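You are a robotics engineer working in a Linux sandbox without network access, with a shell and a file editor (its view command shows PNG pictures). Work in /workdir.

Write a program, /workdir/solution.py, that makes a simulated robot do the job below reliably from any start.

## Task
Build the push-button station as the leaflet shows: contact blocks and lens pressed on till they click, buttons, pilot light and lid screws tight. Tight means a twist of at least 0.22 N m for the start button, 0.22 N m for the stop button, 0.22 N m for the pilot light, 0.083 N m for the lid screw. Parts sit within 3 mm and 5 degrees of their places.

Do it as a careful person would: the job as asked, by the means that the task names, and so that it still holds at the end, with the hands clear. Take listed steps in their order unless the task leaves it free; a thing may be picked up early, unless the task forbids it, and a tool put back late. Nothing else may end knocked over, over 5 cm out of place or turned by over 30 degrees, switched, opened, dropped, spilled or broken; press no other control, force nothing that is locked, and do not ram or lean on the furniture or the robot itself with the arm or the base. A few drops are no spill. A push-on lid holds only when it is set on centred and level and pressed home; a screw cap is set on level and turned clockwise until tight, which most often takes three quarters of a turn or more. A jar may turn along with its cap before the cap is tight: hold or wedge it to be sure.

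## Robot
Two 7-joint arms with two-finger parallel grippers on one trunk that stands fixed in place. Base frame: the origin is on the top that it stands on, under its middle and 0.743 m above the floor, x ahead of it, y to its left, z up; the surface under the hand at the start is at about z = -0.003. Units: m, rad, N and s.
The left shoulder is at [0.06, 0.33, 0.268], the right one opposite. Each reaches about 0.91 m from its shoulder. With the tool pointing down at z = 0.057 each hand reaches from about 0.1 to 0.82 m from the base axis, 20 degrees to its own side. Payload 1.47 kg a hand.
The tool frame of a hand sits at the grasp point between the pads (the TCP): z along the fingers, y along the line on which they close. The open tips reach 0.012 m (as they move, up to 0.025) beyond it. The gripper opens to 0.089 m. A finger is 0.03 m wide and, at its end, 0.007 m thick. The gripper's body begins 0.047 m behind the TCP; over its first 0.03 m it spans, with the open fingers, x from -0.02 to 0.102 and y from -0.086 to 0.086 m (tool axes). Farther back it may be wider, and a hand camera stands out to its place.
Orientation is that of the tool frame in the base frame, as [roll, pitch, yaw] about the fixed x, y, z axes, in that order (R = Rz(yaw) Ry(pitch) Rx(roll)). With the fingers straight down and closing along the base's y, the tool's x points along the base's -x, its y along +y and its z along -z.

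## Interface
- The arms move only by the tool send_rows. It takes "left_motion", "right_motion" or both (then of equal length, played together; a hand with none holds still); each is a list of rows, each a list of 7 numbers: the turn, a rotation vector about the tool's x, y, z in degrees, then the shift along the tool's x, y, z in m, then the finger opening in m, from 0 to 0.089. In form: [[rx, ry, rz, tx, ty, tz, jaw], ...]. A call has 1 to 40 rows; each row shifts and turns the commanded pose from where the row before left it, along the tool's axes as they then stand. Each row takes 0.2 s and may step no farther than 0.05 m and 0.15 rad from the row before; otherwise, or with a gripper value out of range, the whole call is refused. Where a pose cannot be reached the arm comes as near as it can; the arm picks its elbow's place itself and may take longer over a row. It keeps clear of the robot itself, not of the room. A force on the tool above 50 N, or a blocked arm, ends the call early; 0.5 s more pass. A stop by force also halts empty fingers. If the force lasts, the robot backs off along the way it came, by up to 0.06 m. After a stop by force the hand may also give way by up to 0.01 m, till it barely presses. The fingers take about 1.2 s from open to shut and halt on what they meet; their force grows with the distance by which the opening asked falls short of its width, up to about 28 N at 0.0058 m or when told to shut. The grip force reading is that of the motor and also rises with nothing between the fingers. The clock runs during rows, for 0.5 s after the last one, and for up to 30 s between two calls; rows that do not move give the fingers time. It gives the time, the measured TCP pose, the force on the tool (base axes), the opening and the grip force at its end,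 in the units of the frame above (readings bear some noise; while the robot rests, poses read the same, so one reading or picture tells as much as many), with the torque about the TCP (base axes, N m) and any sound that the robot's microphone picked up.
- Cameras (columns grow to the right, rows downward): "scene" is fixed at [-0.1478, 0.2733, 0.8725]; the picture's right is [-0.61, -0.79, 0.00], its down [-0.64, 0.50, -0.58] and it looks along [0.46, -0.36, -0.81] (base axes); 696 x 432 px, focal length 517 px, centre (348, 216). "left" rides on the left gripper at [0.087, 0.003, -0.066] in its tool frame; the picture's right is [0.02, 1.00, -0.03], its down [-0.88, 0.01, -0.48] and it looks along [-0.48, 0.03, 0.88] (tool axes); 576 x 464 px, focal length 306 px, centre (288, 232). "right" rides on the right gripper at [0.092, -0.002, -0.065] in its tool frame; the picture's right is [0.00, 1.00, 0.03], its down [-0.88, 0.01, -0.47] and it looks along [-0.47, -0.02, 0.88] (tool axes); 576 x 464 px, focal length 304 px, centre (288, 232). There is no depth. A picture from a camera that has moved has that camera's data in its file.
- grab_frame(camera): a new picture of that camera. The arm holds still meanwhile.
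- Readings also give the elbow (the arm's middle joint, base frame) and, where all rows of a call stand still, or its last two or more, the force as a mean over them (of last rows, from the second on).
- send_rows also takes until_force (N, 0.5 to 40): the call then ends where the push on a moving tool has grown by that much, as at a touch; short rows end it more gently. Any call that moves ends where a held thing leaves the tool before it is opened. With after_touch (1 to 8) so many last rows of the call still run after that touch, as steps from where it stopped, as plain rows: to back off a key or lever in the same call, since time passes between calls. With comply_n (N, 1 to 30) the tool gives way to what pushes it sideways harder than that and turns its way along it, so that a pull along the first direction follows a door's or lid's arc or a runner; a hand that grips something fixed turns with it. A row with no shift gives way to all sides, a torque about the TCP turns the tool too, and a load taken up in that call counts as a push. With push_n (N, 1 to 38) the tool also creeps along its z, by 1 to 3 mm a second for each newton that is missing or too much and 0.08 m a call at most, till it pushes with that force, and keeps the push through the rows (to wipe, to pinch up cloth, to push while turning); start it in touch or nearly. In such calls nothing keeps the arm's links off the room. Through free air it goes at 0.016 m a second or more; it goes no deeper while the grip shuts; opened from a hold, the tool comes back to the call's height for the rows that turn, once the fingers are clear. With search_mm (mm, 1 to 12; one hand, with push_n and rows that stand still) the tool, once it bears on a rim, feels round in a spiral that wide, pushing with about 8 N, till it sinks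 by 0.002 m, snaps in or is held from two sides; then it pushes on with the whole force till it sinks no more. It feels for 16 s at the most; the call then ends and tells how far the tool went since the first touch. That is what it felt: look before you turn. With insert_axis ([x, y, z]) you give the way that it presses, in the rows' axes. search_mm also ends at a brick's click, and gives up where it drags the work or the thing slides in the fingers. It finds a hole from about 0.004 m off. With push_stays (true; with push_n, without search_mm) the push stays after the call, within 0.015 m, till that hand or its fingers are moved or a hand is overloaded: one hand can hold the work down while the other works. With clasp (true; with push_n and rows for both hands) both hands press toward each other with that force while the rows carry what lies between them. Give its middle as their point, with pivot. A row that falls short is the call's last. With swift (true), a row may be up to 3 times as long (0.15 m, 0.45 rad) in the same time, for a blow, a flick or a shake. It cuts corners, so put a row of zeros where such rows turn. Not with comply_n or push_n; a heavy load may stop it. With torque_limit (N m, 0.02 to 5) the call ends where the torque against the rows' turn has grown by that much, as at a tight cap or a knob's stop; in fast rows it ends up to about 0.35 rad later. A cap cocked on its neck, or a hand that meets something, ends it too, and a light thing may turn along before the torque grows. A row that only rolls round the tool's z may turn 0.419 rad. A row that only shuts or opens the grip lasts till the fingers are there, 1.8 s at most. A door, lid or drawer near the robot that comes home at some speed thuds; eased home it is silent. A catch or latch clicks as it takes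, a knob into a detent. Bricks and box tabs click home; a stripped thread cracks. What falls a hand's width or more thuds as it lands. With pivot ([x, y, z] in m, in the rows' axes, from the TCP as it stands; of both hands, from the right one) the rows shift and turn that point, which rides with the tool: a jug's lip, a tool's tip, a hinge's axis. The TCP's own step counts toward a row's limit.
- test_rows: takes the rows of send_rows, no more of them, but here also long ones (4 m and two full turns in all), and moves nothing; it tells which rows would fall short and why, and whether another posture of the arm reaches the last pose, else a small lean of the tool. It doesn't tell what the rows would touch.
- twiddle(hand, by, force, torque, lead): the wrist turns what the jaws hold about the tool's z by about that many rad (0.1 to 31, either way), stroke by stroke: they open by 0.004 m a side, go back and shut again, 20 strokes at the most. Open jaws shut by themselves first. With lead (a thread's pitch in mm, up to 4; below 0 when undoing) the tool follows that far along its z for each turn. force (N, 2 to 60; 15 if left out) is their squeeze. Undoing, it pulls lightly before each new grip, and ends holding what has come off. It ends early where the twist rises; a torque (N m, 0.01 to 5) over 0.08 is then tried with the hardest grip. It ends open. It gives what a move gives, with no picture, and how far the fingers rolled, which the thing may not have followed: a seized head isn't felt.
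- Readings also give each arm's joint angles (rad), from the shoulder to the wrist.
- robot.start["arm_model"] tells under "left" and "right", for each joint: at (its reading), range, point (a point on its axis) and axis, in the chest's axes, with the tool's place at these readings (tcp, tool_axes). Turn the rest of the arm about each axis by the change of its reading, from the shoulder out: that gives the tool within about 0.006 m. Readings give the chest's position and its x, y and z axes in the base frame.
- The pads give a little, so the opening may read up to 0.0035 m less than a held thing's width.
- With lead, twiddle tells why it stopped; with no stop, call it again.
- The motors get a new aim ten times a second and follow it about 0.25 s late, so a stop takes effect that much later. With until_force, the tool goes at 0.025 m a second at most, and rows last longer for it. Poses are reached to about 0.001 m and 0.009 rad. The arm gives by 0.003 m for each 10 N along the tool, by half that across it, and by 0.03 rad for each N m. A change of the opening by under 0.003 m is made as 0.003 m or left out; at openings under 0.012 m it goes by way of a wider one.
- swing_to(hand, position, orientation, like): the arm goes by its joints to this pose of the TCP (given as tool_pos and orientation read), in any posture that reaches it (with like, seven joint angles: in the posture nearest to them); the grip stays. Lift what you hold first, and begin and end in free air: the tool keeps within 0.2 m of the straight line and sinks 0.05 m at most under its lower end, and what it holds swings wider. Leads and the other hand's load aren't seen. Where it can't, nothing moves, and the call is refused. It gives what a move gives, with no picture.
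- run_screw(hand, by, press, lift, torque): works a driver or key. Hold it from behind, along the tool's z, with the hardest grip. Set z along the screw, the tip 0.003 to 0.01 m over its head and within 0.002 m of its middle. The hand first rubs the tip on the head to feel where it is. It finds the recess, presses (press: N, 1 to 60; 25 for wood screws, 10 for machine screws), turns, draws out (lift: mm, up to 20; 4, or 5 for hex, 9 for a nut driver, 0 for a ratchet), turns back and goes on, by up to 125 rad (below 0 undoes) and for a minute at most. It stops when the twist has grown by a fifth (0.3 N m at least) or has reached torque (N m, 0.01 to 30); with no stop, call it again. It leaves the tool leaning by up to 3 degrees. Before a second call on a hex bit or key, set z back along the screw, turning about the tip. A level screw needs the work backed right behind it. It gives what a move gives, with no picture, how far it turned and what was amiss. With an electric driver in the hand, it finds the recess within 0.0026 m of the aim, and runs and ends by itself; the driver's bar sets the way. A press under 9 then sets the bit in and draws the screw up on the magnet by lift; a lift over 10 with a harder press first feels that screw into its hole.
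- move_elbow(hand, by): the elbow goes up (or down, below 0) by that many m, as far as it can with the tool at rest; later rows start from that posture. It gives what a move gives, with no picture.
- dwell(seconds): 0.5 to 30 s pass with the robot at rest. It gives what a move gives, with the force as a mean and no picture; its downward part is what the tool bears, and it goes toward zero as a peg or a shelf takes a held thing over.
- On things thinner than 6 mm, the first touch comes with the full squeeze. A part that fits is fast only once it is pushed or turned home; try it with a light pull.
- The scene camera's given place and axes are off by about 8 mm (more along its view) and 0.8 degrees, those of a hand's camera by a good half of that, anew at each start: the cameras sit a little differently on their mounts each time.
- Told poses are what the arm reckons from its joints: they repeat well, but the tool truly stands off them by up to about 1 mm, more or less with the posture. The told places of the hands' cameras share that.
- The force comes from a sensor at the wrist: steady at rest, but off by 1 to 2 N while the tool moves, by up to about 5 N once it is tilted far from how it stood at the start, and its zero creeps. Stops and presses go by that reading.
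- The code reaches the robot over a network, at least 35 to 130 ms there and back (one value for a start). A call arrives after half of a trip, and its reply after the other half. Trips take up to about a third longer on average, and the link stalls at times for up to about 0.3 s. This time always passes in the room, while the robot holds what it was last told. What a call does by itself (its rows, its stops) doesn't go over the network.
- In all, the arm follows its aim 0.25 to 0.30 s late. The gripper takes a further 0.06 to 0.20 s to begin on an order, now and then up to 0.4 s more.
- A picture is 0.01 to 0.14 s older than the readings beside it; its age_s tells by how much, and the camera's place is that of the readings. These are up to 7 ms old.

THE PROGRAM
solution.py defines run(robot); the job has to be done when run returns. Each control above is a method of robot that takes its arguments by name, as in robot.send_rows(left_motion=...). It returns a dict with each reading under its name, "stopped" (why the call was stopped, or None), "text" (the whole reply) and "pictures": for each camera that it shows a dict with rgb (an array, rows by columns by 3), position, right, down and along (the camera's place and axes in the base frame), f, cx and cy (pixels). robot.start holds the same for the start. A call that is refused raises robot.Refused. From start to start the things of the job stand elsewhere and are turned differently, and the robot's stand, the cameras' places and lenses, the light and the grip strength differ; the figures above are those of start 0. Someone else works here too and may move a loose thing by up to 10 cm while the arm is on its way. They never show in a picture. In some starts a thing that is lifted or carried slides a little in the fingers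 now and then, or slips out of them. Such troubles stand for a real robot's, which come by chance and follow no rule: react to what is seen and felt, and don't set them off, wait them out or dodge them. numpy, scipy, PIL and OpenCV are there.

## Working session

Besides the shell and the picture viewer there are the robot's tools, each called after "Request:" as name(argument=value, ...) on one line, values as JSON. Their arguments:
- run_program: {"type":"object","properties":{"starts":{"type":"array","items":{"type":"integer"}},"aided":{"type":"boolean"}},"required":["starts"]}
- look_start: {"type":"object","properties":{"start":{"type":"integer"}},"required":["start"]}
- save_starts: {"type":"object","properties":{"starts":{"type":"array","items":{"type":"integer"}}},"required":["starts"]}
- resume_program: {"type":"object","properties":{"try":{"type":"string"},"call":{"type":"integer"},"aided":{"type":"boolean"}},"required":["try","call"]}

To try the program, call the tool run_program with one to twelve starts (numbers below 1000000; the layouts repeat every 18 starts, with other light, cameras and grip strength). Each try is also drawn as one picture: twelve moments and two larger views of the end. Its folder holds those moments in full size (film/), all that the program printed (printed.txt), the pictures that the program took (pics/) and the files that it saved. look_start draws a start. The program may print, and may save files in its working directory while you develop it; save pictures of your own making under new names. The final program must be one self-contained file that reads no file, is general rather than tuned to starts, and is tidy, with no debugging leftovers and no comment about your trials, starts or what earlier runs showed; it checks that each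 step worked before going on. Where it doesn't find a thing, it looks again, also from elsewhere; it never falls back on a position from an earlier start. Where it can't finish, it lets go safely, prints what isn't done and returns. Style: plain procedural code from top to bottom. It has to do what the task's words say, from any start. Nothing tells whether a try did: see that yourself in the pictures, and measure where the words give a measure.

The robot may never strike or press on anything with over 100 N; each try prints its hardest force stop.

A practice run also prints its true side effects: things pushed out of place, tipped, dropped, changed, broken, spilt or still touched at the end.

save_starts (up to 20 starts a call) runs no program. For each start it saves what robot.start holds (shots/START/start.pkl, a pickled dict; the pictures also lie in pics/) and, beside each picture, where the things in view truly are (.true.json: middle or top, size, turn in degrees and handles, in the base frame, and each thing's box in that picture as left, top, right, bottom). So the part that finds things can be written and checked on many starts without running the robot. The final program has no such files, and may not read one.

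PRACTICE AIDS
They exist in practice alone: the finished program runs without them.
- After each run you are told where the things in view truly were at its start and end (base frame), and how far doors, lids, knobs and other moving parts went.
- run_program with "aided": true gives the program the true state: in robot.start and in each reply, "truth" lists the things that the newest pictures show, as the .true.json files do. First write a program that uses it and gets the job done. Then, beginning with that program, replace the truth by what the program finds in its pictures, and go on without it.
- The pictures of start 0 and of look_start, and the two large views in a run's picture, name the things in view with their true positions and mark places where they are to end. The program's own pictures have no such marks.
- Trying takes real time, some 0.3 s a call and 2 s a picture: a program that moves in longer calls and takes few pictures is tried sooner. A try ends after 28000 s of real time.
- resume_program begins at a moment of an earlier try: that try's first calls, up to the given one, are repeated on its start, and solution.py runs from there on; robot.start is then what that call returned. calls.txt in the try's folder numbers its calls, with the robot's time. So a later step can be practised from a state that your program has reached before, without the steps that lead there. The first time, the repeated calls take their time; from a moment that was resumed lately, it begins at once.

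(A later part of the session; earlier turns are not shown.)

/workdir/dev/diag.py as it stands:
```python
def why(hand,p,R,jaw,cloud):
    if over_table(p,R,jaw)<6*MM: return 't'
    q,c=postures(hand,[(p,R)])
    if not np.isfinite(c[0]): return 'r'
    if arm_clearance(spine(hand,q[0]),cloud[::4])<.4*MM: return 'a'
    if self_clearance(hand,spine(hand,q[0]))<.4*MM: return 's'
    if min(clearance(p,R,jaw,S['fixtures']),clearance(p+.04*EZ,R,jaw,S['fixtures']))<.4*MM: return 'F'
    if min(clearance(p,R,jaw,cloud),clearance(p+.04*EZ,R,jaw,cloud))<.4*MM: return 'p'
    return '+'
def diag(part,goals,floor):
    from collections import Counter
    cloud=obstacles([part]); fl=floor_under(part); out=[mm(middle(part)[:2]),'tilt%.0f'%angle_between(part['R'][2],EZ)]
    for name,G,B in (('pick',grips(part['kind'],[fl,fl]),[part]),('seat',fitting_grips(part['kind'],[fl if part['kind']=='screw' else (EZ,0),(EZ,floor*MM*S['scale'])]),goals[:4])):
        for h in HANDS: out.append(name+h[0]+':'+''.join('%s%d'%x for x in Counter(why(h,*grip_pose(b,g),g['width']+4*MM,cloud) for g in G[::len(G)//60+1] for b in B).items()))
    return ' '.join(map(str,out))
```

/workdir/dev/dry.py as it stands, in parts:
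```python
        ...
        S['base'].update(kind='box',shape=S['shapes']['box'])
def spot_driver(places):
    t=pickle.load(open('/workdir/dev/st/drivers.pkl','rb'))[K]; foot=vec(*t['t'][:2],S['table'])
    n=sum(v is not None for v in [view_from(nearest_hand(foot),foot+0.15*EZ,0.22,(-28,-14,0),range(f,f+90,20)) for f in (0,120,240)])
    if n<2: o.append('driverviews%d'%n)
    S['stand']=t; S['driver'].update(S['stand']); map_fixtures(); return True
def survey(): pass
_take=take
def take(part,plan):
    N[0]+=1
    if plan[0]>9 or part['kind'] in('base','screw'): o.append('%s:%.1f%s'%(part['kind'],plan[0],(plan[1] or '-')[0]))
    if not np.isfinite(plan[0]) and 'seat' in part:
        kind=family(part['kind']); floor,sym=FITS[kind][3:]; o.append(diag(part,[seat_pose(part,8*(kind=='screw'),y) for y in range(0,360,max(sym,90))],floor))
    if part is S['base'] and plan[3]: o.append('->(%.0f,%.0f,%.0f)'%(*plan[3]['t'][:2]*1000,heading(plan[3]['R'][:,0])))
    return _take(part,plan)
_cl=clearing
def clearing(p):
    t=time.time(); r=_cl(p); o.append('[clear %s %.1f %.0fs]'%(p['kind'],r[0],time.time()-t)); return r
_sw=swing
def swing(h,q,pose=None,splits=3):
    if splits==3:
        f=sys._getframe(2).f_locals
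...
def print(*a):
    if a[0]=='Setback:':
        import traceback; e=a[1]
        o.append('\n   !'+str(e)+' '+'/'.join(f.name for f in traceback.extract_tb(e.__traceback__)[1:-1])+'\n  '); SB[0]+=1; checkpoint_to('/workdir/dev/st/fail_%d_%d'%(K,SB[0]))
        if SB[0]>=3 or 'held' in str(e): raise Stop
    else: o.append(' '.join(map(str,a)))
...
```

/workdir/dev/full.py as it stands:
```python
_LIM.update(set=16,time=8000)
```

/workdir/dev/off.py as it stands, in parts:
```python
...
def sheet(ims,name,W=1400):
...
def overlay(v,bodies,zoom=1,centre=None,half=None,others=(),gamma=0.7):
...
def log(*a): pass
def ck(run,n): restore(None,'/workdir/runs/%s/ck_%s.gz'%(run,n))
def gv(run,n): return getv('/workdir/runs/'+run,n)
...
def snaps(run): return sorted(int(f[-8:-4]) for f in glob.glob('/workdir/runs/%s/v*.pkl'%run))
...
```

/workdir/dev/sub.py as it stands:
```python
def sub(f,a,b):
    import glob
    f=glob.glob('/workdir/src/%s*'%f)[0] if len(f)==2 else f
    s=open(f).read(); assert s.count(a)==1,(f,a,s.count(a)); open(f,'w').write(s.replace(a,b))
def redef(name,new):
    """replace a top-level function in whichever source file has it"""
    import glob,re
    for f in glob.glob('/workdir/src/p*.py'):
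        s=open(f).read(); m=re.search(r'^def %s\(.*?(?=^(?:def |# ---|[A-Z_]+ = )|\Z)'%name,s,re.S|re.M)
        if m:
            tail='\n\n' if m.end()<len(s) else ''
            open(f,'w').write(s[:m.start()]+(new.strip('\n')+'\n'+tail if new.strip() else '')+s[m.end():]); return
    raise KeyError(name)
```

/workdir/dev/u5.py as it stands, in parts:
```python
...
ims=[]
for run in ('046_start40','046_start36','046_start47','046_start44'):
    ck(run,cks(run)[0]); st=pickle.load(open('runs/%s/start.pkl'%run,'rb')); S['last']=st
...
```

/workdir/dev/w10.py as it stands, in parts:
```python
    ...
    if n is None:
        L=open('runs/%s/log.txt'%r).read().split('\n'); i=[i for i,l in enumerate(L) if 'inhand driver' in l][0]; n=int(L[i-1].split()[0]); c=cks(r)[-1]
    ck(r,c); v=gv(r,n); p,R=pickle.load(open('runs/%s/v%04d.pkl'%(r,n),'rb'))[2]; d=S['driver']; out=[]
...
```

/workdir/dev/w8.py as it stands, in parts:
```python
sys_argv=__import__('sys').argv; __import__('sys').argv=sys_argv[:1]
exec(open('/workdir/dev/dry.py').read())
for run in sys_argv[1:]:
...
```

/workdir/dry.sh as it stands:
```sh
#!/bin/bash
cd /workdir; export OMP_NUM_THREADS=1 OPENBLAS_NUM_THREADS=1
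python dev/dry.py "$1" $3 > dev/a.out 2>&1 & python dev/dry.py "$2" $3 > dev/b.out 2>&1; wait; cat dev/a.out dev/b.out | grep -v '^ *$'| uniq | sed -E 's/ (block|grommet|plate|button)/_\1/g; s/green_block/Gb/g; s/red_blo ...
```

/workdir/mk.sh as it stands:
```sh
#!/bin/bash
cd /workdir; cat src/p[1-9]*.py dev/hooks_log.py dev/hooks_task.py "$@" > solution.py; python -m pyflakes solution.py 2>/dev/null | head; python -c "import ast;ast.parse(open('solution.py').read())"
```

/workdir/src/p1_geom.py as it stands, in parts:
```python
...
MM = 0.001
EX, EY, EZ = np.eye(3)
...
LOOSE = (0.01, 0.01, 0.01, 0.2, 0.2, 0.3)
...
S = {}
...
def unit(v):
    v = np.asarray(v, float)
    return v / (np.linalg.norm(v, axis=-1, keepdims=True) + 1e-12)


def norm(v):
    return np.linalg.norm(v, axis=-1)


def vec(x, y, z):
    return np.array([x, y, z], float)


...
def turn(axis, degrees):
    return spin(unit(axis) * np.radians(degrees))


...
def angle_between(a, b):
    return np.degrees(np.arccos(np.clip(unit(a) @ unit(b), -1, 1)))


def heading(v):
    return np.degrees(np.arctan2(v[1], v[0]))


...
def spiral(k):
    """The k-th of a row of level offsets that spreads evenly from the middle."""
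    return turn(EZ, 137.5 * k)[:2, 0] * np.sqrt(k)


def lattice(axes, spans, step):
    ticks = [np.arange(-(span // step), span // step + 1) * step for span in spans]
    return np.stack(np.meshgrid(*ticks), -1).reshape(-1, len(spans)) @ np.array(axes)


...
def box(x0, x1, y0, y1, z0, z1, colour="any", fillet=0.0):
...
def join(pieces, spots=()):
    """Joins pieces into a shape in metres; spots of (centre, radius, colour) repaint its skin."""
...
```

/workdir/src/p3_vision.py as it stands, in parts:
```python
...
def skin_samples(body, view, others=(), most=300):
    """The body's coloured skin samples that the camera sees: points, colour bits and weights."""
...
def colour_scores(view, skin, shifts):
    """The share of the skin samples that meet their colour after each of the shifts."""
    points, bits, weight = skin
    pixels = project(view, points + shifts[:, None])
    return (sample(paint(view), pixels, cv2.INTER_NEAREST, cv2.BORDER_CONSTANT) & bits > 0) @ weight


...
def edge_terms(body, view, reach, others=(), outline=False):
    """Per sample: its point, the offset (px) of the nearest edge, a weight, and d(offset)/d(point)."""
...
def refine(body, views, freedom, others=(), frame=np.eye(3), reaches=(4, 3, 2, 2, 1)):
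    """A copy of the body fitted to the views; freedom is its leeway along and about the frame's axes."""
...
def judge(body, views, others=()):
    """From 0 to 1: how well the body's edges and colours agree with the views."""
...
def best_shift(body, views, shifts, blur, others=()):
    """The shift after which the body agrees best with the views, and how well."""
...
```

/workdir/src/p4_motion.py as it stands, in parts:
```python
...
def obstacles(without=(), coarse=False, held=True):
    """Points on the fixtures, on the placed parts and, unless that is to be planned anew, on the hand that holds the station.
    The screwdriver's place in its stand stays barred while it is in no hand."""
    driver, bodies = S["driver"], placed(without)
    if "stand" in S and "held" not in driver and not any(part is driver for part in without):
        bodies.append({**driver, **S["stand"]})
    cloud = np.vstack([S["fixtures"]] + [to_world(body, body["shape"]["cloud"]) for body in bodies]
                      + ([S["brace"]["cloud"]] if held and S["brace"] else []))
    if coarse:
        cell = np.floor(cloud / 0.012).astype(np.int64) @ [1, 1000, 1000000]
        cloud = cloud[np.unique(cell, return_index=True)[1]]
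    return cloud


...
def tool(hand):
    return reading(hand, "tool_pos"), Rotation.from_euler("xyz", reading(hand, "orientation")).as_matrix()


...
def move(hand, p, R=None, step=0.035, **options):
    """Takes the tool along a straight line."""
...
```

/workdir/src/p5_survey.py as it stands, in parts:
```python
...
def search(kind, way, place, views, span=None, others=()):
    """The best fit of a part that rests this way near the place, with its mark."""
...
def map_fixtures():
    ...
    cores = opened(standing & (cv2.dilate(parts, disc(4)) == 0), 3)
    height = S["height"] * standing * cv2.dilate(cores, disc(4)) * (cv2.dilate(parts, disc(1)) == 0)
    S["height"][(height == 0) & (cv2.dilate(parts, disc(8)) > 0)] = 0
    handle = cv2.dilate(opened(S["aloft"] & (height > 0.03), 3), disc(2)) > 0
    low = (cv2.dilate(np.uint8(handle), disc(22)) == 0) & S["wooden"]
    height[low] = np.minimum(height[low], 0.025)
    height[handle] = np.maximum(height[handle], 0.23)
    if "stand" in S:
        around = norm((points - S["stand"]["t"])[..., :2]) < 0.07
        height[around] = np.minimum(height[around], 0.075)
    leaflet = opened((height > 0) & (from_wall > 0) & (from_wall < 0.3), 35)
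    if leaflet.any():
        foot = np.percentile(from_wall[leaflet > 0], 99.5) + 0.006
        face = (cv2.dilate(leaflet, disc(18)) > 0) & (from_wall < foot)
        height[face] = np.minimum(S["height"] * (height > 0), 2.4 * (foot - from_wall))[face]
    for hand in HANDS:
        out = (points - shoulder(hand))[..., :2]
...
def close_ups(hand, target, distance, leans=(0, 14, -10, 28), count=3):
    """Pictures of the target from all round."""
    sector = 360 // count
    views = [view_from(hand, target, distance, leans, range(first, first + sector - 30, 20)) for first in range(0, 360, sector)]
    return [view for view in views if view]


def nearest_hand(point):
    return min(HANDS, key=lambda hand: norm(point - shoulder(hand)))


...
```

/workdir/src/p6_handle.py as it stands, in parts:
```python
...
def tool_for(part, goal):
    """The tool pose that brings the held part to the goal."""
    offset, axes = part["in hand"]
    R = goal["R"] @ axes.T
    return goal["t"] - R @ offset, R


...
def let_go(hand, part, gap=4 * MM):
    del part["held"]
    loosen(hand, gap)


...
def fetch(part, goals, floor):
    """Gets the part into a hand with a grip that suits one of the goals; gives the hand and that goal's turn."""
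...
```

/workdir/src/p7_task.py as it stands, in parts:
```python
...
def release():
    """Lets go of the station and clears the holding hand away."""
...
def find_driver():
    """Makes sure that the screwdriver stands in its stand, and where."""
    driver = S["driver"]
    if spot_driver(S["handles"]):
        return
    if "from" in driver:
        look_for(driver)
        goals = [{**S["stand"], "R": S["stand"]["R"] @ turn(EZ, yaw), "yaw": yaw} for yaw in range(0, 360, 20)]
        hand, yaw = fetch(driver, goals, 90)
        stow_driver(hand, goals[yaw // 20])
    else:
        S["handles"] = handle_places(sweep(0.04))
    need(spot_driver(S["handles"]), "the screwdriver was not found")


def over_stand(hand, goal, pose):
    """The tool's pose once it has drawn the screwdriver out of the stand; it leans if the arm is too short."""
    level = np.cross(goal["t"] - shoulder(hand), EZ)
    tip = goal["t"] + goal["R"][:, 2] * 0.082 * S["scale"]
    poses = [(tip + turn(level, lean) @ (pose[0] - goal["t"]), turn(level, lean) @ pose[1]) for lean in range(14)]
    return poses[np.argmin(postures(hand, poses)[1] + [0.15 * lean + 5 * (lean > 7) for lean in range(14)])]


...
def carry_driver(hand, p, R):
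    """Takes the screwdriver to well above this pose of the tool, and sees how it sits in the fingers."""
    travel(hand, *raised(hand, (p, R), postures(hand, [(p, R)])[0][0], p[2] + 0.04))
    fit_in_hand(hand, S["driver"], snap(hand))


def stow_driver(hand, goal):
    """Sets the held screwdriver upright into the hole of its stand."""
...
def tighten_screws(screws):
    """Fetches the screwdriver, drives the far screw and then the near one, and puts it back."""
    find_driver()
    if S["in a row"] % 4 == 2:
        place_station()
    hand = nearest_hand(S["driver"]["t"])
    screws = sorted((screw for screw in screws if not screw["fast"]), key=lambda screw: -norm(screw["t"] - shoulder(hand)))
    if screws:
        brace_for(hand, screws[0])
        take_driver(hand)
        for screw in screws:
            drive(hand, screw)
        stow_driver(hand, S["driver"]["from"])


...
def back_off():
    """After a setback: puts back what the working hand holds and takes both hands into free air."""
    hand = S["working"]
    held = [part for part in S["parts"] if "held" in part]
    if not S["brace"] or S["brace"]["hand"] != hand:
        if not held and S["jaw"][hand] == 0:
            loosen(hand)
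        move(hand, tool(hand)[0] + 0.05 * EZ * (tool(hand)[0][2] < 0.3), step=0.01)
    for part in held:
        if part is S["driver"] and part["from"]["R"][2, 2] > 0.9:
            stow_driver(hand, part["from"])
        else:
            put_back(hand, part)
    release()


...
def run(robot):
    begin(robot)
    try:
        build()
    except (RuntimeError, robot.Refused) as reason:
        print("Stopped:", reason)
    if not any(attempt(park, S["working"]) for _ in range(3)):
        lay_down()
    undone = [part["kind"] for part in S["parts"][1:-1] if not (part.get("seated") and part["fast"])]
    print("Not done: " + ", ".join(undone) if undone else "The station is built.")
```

View /workdir/v/a.png

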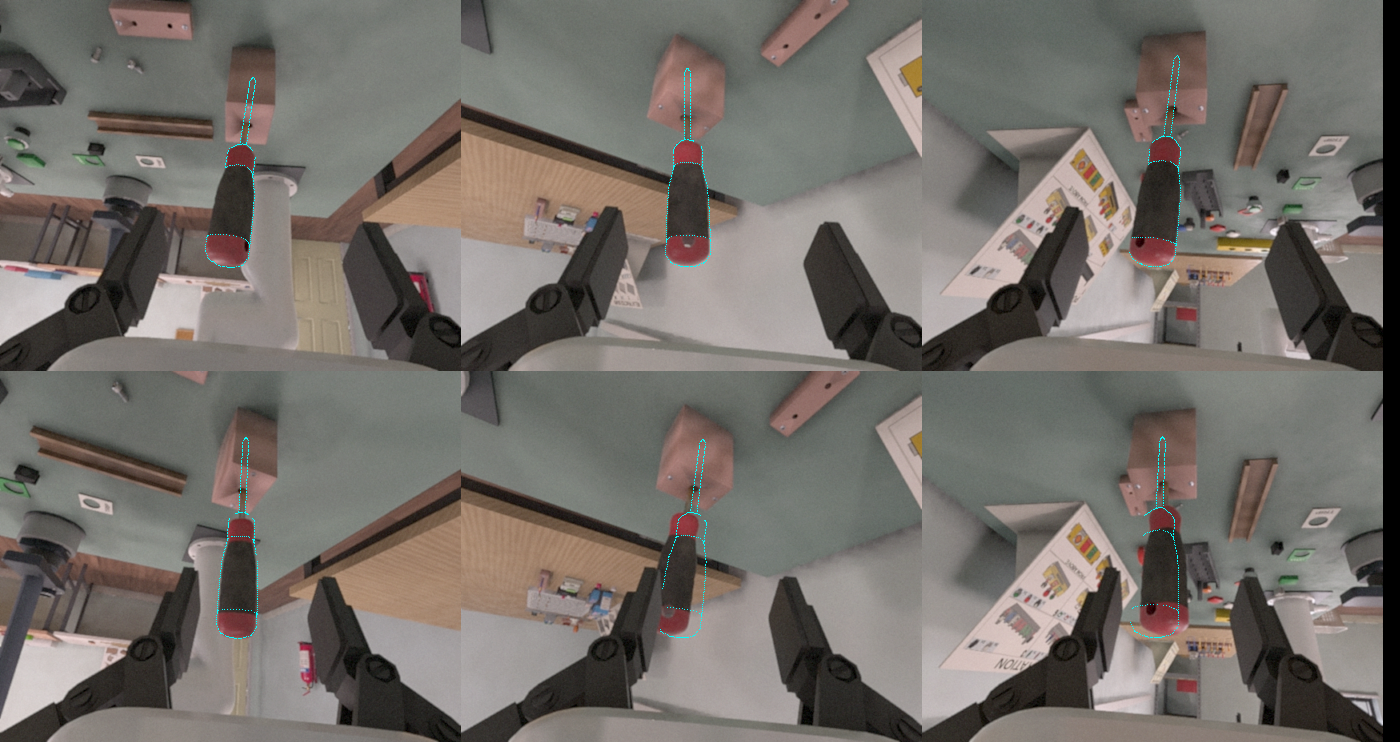

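```bash
cd /workdir; export OMP_NUM_THREADS=1 OPENBLAS_NUM_THREADS=1; cat > /tmp/e3.py <<'E'
exec(open('dev/sub.py').read())
sub('p4','''    The screwdriver's place in its stand stays barled while it is in no hand."""'''.replace('barled','barred'),'''    Unless the screwdriver is known to be held or upright, all the ways in which it may lean in its stand are barred."""''')
sub('p4','''    if "stand" in S and "held" not in driver and not any(part is driver for part in without):
        bodies.append({**driver, **S["stand"]})
''','''    if "stand" in S and "held" not in driver and (driver["t"] is None or driver["R"][2, 2] < 0.9 and not without):
        bodies += [{**driver, "t": S["stand"], "R": turn(axis, 6)} for axis in (EX, EY, -EX, -EY)]
''')
sub('p5','S["stand"]["t"]','S["stand"]')
redef('spot_driver','''def spot_driver(places):
    """Looks for the screwdriver in its stand at these places, and notes the floor of its hole; tells whether it is there."""
    for place in places[:2]:
        foot = vec(*place[:2], S["table"])
        views = close_ups(nearest_hand(foot), foot + 0.15 * EZ, 0.22, (-28, -14, 0))
        stand = [{"shape": join([box(-18, 18, -18, 18, -9, 70)]), "R": np.eye(3), "t": foot}]
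        upright = {**S["driver"], "R": np.eye(3), "t": foot + 7 * MM * EZ}
        upright["t"] += best_shift(upright, views, lattice([EX, EY], [0.021] * 2, 3 * MM), 4, stand)[0]
        fits = [refine({**upright, "R": turn(EZ, yaw)}, views, LOOSE, stand, reaches=(16, 12, 8, 6, 4, 3, 2, 2))
                for yaw in range(0, 180, 45)]
        fit = max(fits, key=lambda fit: judge(fit, views, stand))
        if judge(fit, views, stand) > 0.33:
            lean = fit["R"][:, 2] * [0.068, 0.068, 0]
            S["stand"] = fit["t"] + unit(lean) * max(norm(lean) - 3 * MM, 0)
            S["handles"] = [S["stand"]]
            S["driver"].update(t=fit["t"], R=fit["R"])
            map_fixtures()
            return True
    return False
''')
sub('p7','''        goals = [{**S["stand"], "R": S["stand"]["R"] @ turn(EZ, yaw), "yaw": yaw} for yaw in range(0, 360, 20)]
        hand, yaw = fetch(driver, goals, 90)
        stow_driver(hand, goals[yaw // 20])
''','''        stow_driver(*fetch(driver, [{"t": S["stand"], "R": turn(EZ, yaw), "yaw": yaw} for yaw in range(0, 360, 20)], 90))
''')
redef('stow_driver','''def stow_driver(hand, yaw):
    """Sets the held screwdriver upright into its stand, tapping ever farther round till it finds the hole."""
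    driver = S["driver"]
    for k in range(30):
        spot = {"t": S["stand"] + vec(*spiral(driver.get("taps", 0) % 120), 0) * 1.3 * MM, "R": turn(EZ, yaw)}
        if k % 6 == 0:
            carry_driver(hand, *over_stand(hand, spot, tool_for(driver, spot)))
        p, R = tool_for(driver, spot)
        over = over_stand(hand, spot, (p, R))
        move(hand, *over)
        move(hand, p - 3 * MM * EZ, R, step=4 * MM, until_force=6)
        if norm(tool(hand)[0] - p) < 0.02:
            let_go(hand, driver, 0.012)
            driver.update(t=None, taps=0)
            return move(hand, *over, step=0.015)
        move(hand, *over, step=0.012)
        driver["taps"] = driver.get("taps", 0) + 1
    raise RuntimeError("the screwdriver did not go into its stand")
''')
sub('p7','''        stow_driver(hand, S["driver"]["from"])
''','''        stow_driver(hand, heading(S["driver"]["from"]["R"][:, 0]))
        release()
        find_driver()
''')
sub('p7','''stow_driver(hand, part["from"])''','''stow_driver(hand, heading(part["from"]["R"][:, 0]))''')
sub('dev/dry.py',"S['stand']=t; S['driver'].update(S['stand'])","S['stand']=t['t']; S['driver'].update(t)")
E
python /tmp/e3.py; grep -n '"stand"' src/*.py | cut -c1-60; cat > dev/x3.py <<'E'
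exec(open('/workdir/dev/off.py').read())
import re
def map_fixtures(): pass
def test(r,c,ns):
    global close_ups
    ck(r,c); S.pop('stand',None); views=[gv(r,n) for n in ns]; close_ups=lambda *a:views
    ok=spot_driver(S['handles'][:1]); d=S['driver']
    print(r[:3]+r[9:],*((round(judge(d,views),2),round(angle_between(d['R'][:,2],EZ),1)) if ok else ['NO']),end=' | ',flush=True)
test('051_start1',113,[149,151,155])
for f in sorted(glob.glob('runs/04[67]*/log.txt')):
    r=f.split('/')[1]; m=re.search(r'CHECKPOINT (\d+)\n== tighten_screws',open(f).read())
    if m: c=int(m[1]); test(r,c,[n for n in snaps(r) if n>c][:3])
E
python dev/x3.py
```

```text
src/p4_motion.py:142:    if "stand" in S and "held" not in d
src/p4_motion.py:143:        bodies += [{**driver, "t": S["s
src/p5_survey.py:257:    if "stand" in S:
src/p5_survey.py:258:        around = norm((points - S["stan
src/p7_task.py:380:            S["stand"] = fit["t"] + unit(
src/p7_task.py:381:            S["handles"] = [S["stand"]]
src/p7_task.py:395:        stow_driver(*fetch(driver, [{"t":
src/p7_task.py:436:        spot = {"t": S["stand"] + vec(*sp
0511 0.42 3.9 | 04634 0.59 3.2 | 04635 0.57 1.7 | 04636 0.54 1.7 | 04637 0.55 4.9 | 04638 0.55 1.7 | 04644 0.51 1.7 | 04647 0.33 1.8 | 04739 0.52 1.8 | 04741 0.58 1.8 | 04742 0.44 2.0 | 04743 0.48 1.6 | 04746 0.5 1.7 | 04749 0.54 1.9 | 04751 0.46 1.7 | 04758 0.56 1.8 | 04766 0.58 1.8 | 
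```

```bash
cd /workdir; export OMP_NUM_THREADS=1 OPENBLAS_NUM_THREADS=1; cat > dev/x4.py <<'E'
exec(open('/workdir/dev/off.py').read())
import re
def map_fixtures(): pass
ims=[]
for r in ('046_start47','047_start42'):
    c=int(re.search(r'CHECKPOINT (\d+)\n== tighten_screws',open('runs/%s/log.txt'%r).read())[1]); ck(r,c); S.pop('stand',None)
    views=[gv(r,n) for n in [n for n in snaps(r) if n>c][:3]]; close_ups=lambda *a:views
    spot_driver(S['handles'][:1]); d=S['driver']; stand=[{"shape": join([box(-18, 18, -18, 18, -9, 70)]), "R": np.eye(3), "t": vec(*d['t'][:2],S['table'])}]
    for v in views:
        w=edge_terms(d,v,3,stand)[2]; print(round(w.sum()/(len(w)+3),2),colour_scores(v,skin_samples(d,v,stand),np.zeros((1,3))).round(2),end=' ')
    ims+=[overlay(v,[d],0.8,others=stand)[20:330] for v in views]
sheet(ims,'a')
E
python dev/x4.py
```

```text
0.75 [0.92] 0.62 [0.97] 0.0 [0.] 0.56 [1.] 0.58 [0.9] 0.65 [0.97] 
```

View /workdir/v/a.png

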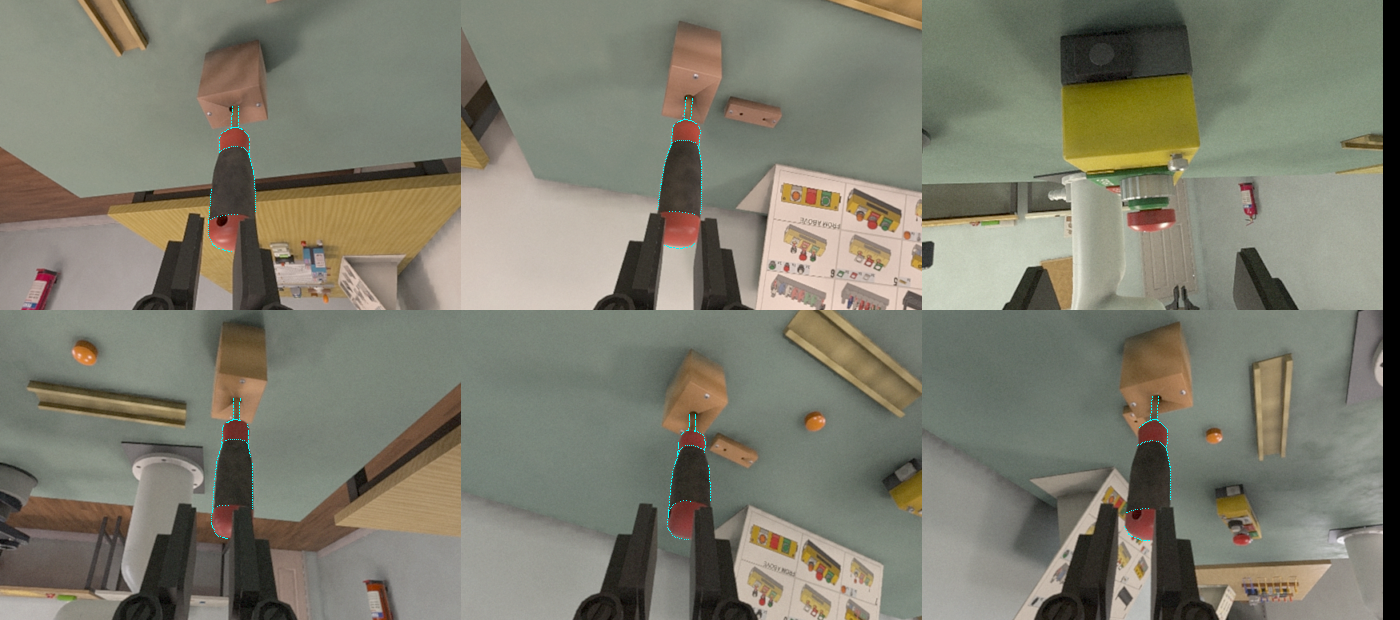

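```bash
cd /workdir; timeout 570 ./dry.sh "range(0,18,2)" "range(1,18,2)" b | sed 's/The station is built./OK/; s/takes [0-9]* calls [0-9]*//' | cut -c1-300
```

```text
0 25s  high 0 (338,-104,-98) (290,-40,-88) Br35 Bl25 Br45 screw:2.8r screw:3.7r Bl53 keep keep
2 22s  high 3 (236,-36,175) (300,0,85) Bl25 Br25 Bl35 screw:9.4r screw:4.3r screw:5.0r screw:2.3r Bl53 keep keep
4 12s  high 2 (285,-188,9) (240,-20,-101) Br25 Bl25 Bl45 screw:3.8r screw:3.6l Bl53 keep keep
6 18s  high 0 (406,-63,141) (300,0,91) Bl25 Br25 Br45 screw:7.6r screw:4.3r screw:6.3l Bl53 keep keep
8 27s  high 0 (313,-190,-76) (300,0,-96) Br25 Bl25 keep screw:6.7r screw:3.0l screw:4.2r Bl53 keep keep
10 30s  high 2 (390,-99,-58) (340,-30,-88) Br25 Bl25 Br35 screw:4.2l screw:4.5r Bl53 keep keep
12 23s  high 0 (375,-304,150) (250,0,80) Bl25 Br12 Bl45 [clear screw 6.7 4s] screw:11.5r screw:4.4l screw:7.6r screw:4.7l Bl53 keep keep
14 15s  high 0 (282,-101,-81) (280,-20,-91) Br25 Bl25 Bl35 screw:3.7l screw:8.6l screw:4.2r Bl53 keep keep
16 22s  high 2 (334,38,-85) (334,38,-85) Br25 Bl25 Br35 screw:6.5r screw:3.7r screw:6.1r screw:3.5r Bl53 keep keep
1 27s  high 3 (314,86,-81) (320,40,-91) Br25 Bl25 keep screw:7.1r screw:5.9r screw:3.5l screw:5.8r Bl45 keep keep
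3 15s  high 3 (371,-86,35) (310,-20,-85) Br25 Bl25 Bl35 screw:4.4l screw:6.7r Bl53 keep keep
5 12s  high 0 (289,-167,-102) (300,-50,-102) Br25 Bl25 Bl45 screw:3.5l screw:5.3r Bl53 keep keep
7 28s  high 4 (274,199,168) (290,20,-92) Br25 Bl25 keep screw:3.8l screw:2.9r Bl53 keep keep
9 29s  high 1 (157,-123,-86) (250,-20,-96) Br12 Bl25 Bl35 screw:4.7l [clear screw 7.5 3s] screw:7.5r screw:4.5r Bl53 keep keep
11 30s  high 0 (443,-396,122) (290,-40,-88) Br25 Bl25 keep screw:6.4r screw:7.0r screw:2.2r Bl53 keep keep
13 22s  high 3 (185,-55,-114) (270,30,-94) Br12 Bl35 keep screw:5.1r screw:4.9l screw:2.9r Bl53 keep keep
15 28s  high 2 (173,149,87) (380,60,97) Bl25 Br25 Br35 screw:3.5r screw:7.3l screw:3.3l Bl53 keep keep
17 37s  high 1 (410,94,-23) (330,80,-103) Br12 Bl25 keep screw:3.7l [clear screw 5.1 5s] screw:5.1l screw:4.4l screw:2.0l Bl53 keep keep
```

```bash
cd /workdir; ./mk.sh dev/full.py; cp -r src old/src_c14b; df -h /workdir | tail -1
```

```text
/dev/vda        252G   14G   69G  17% /
```

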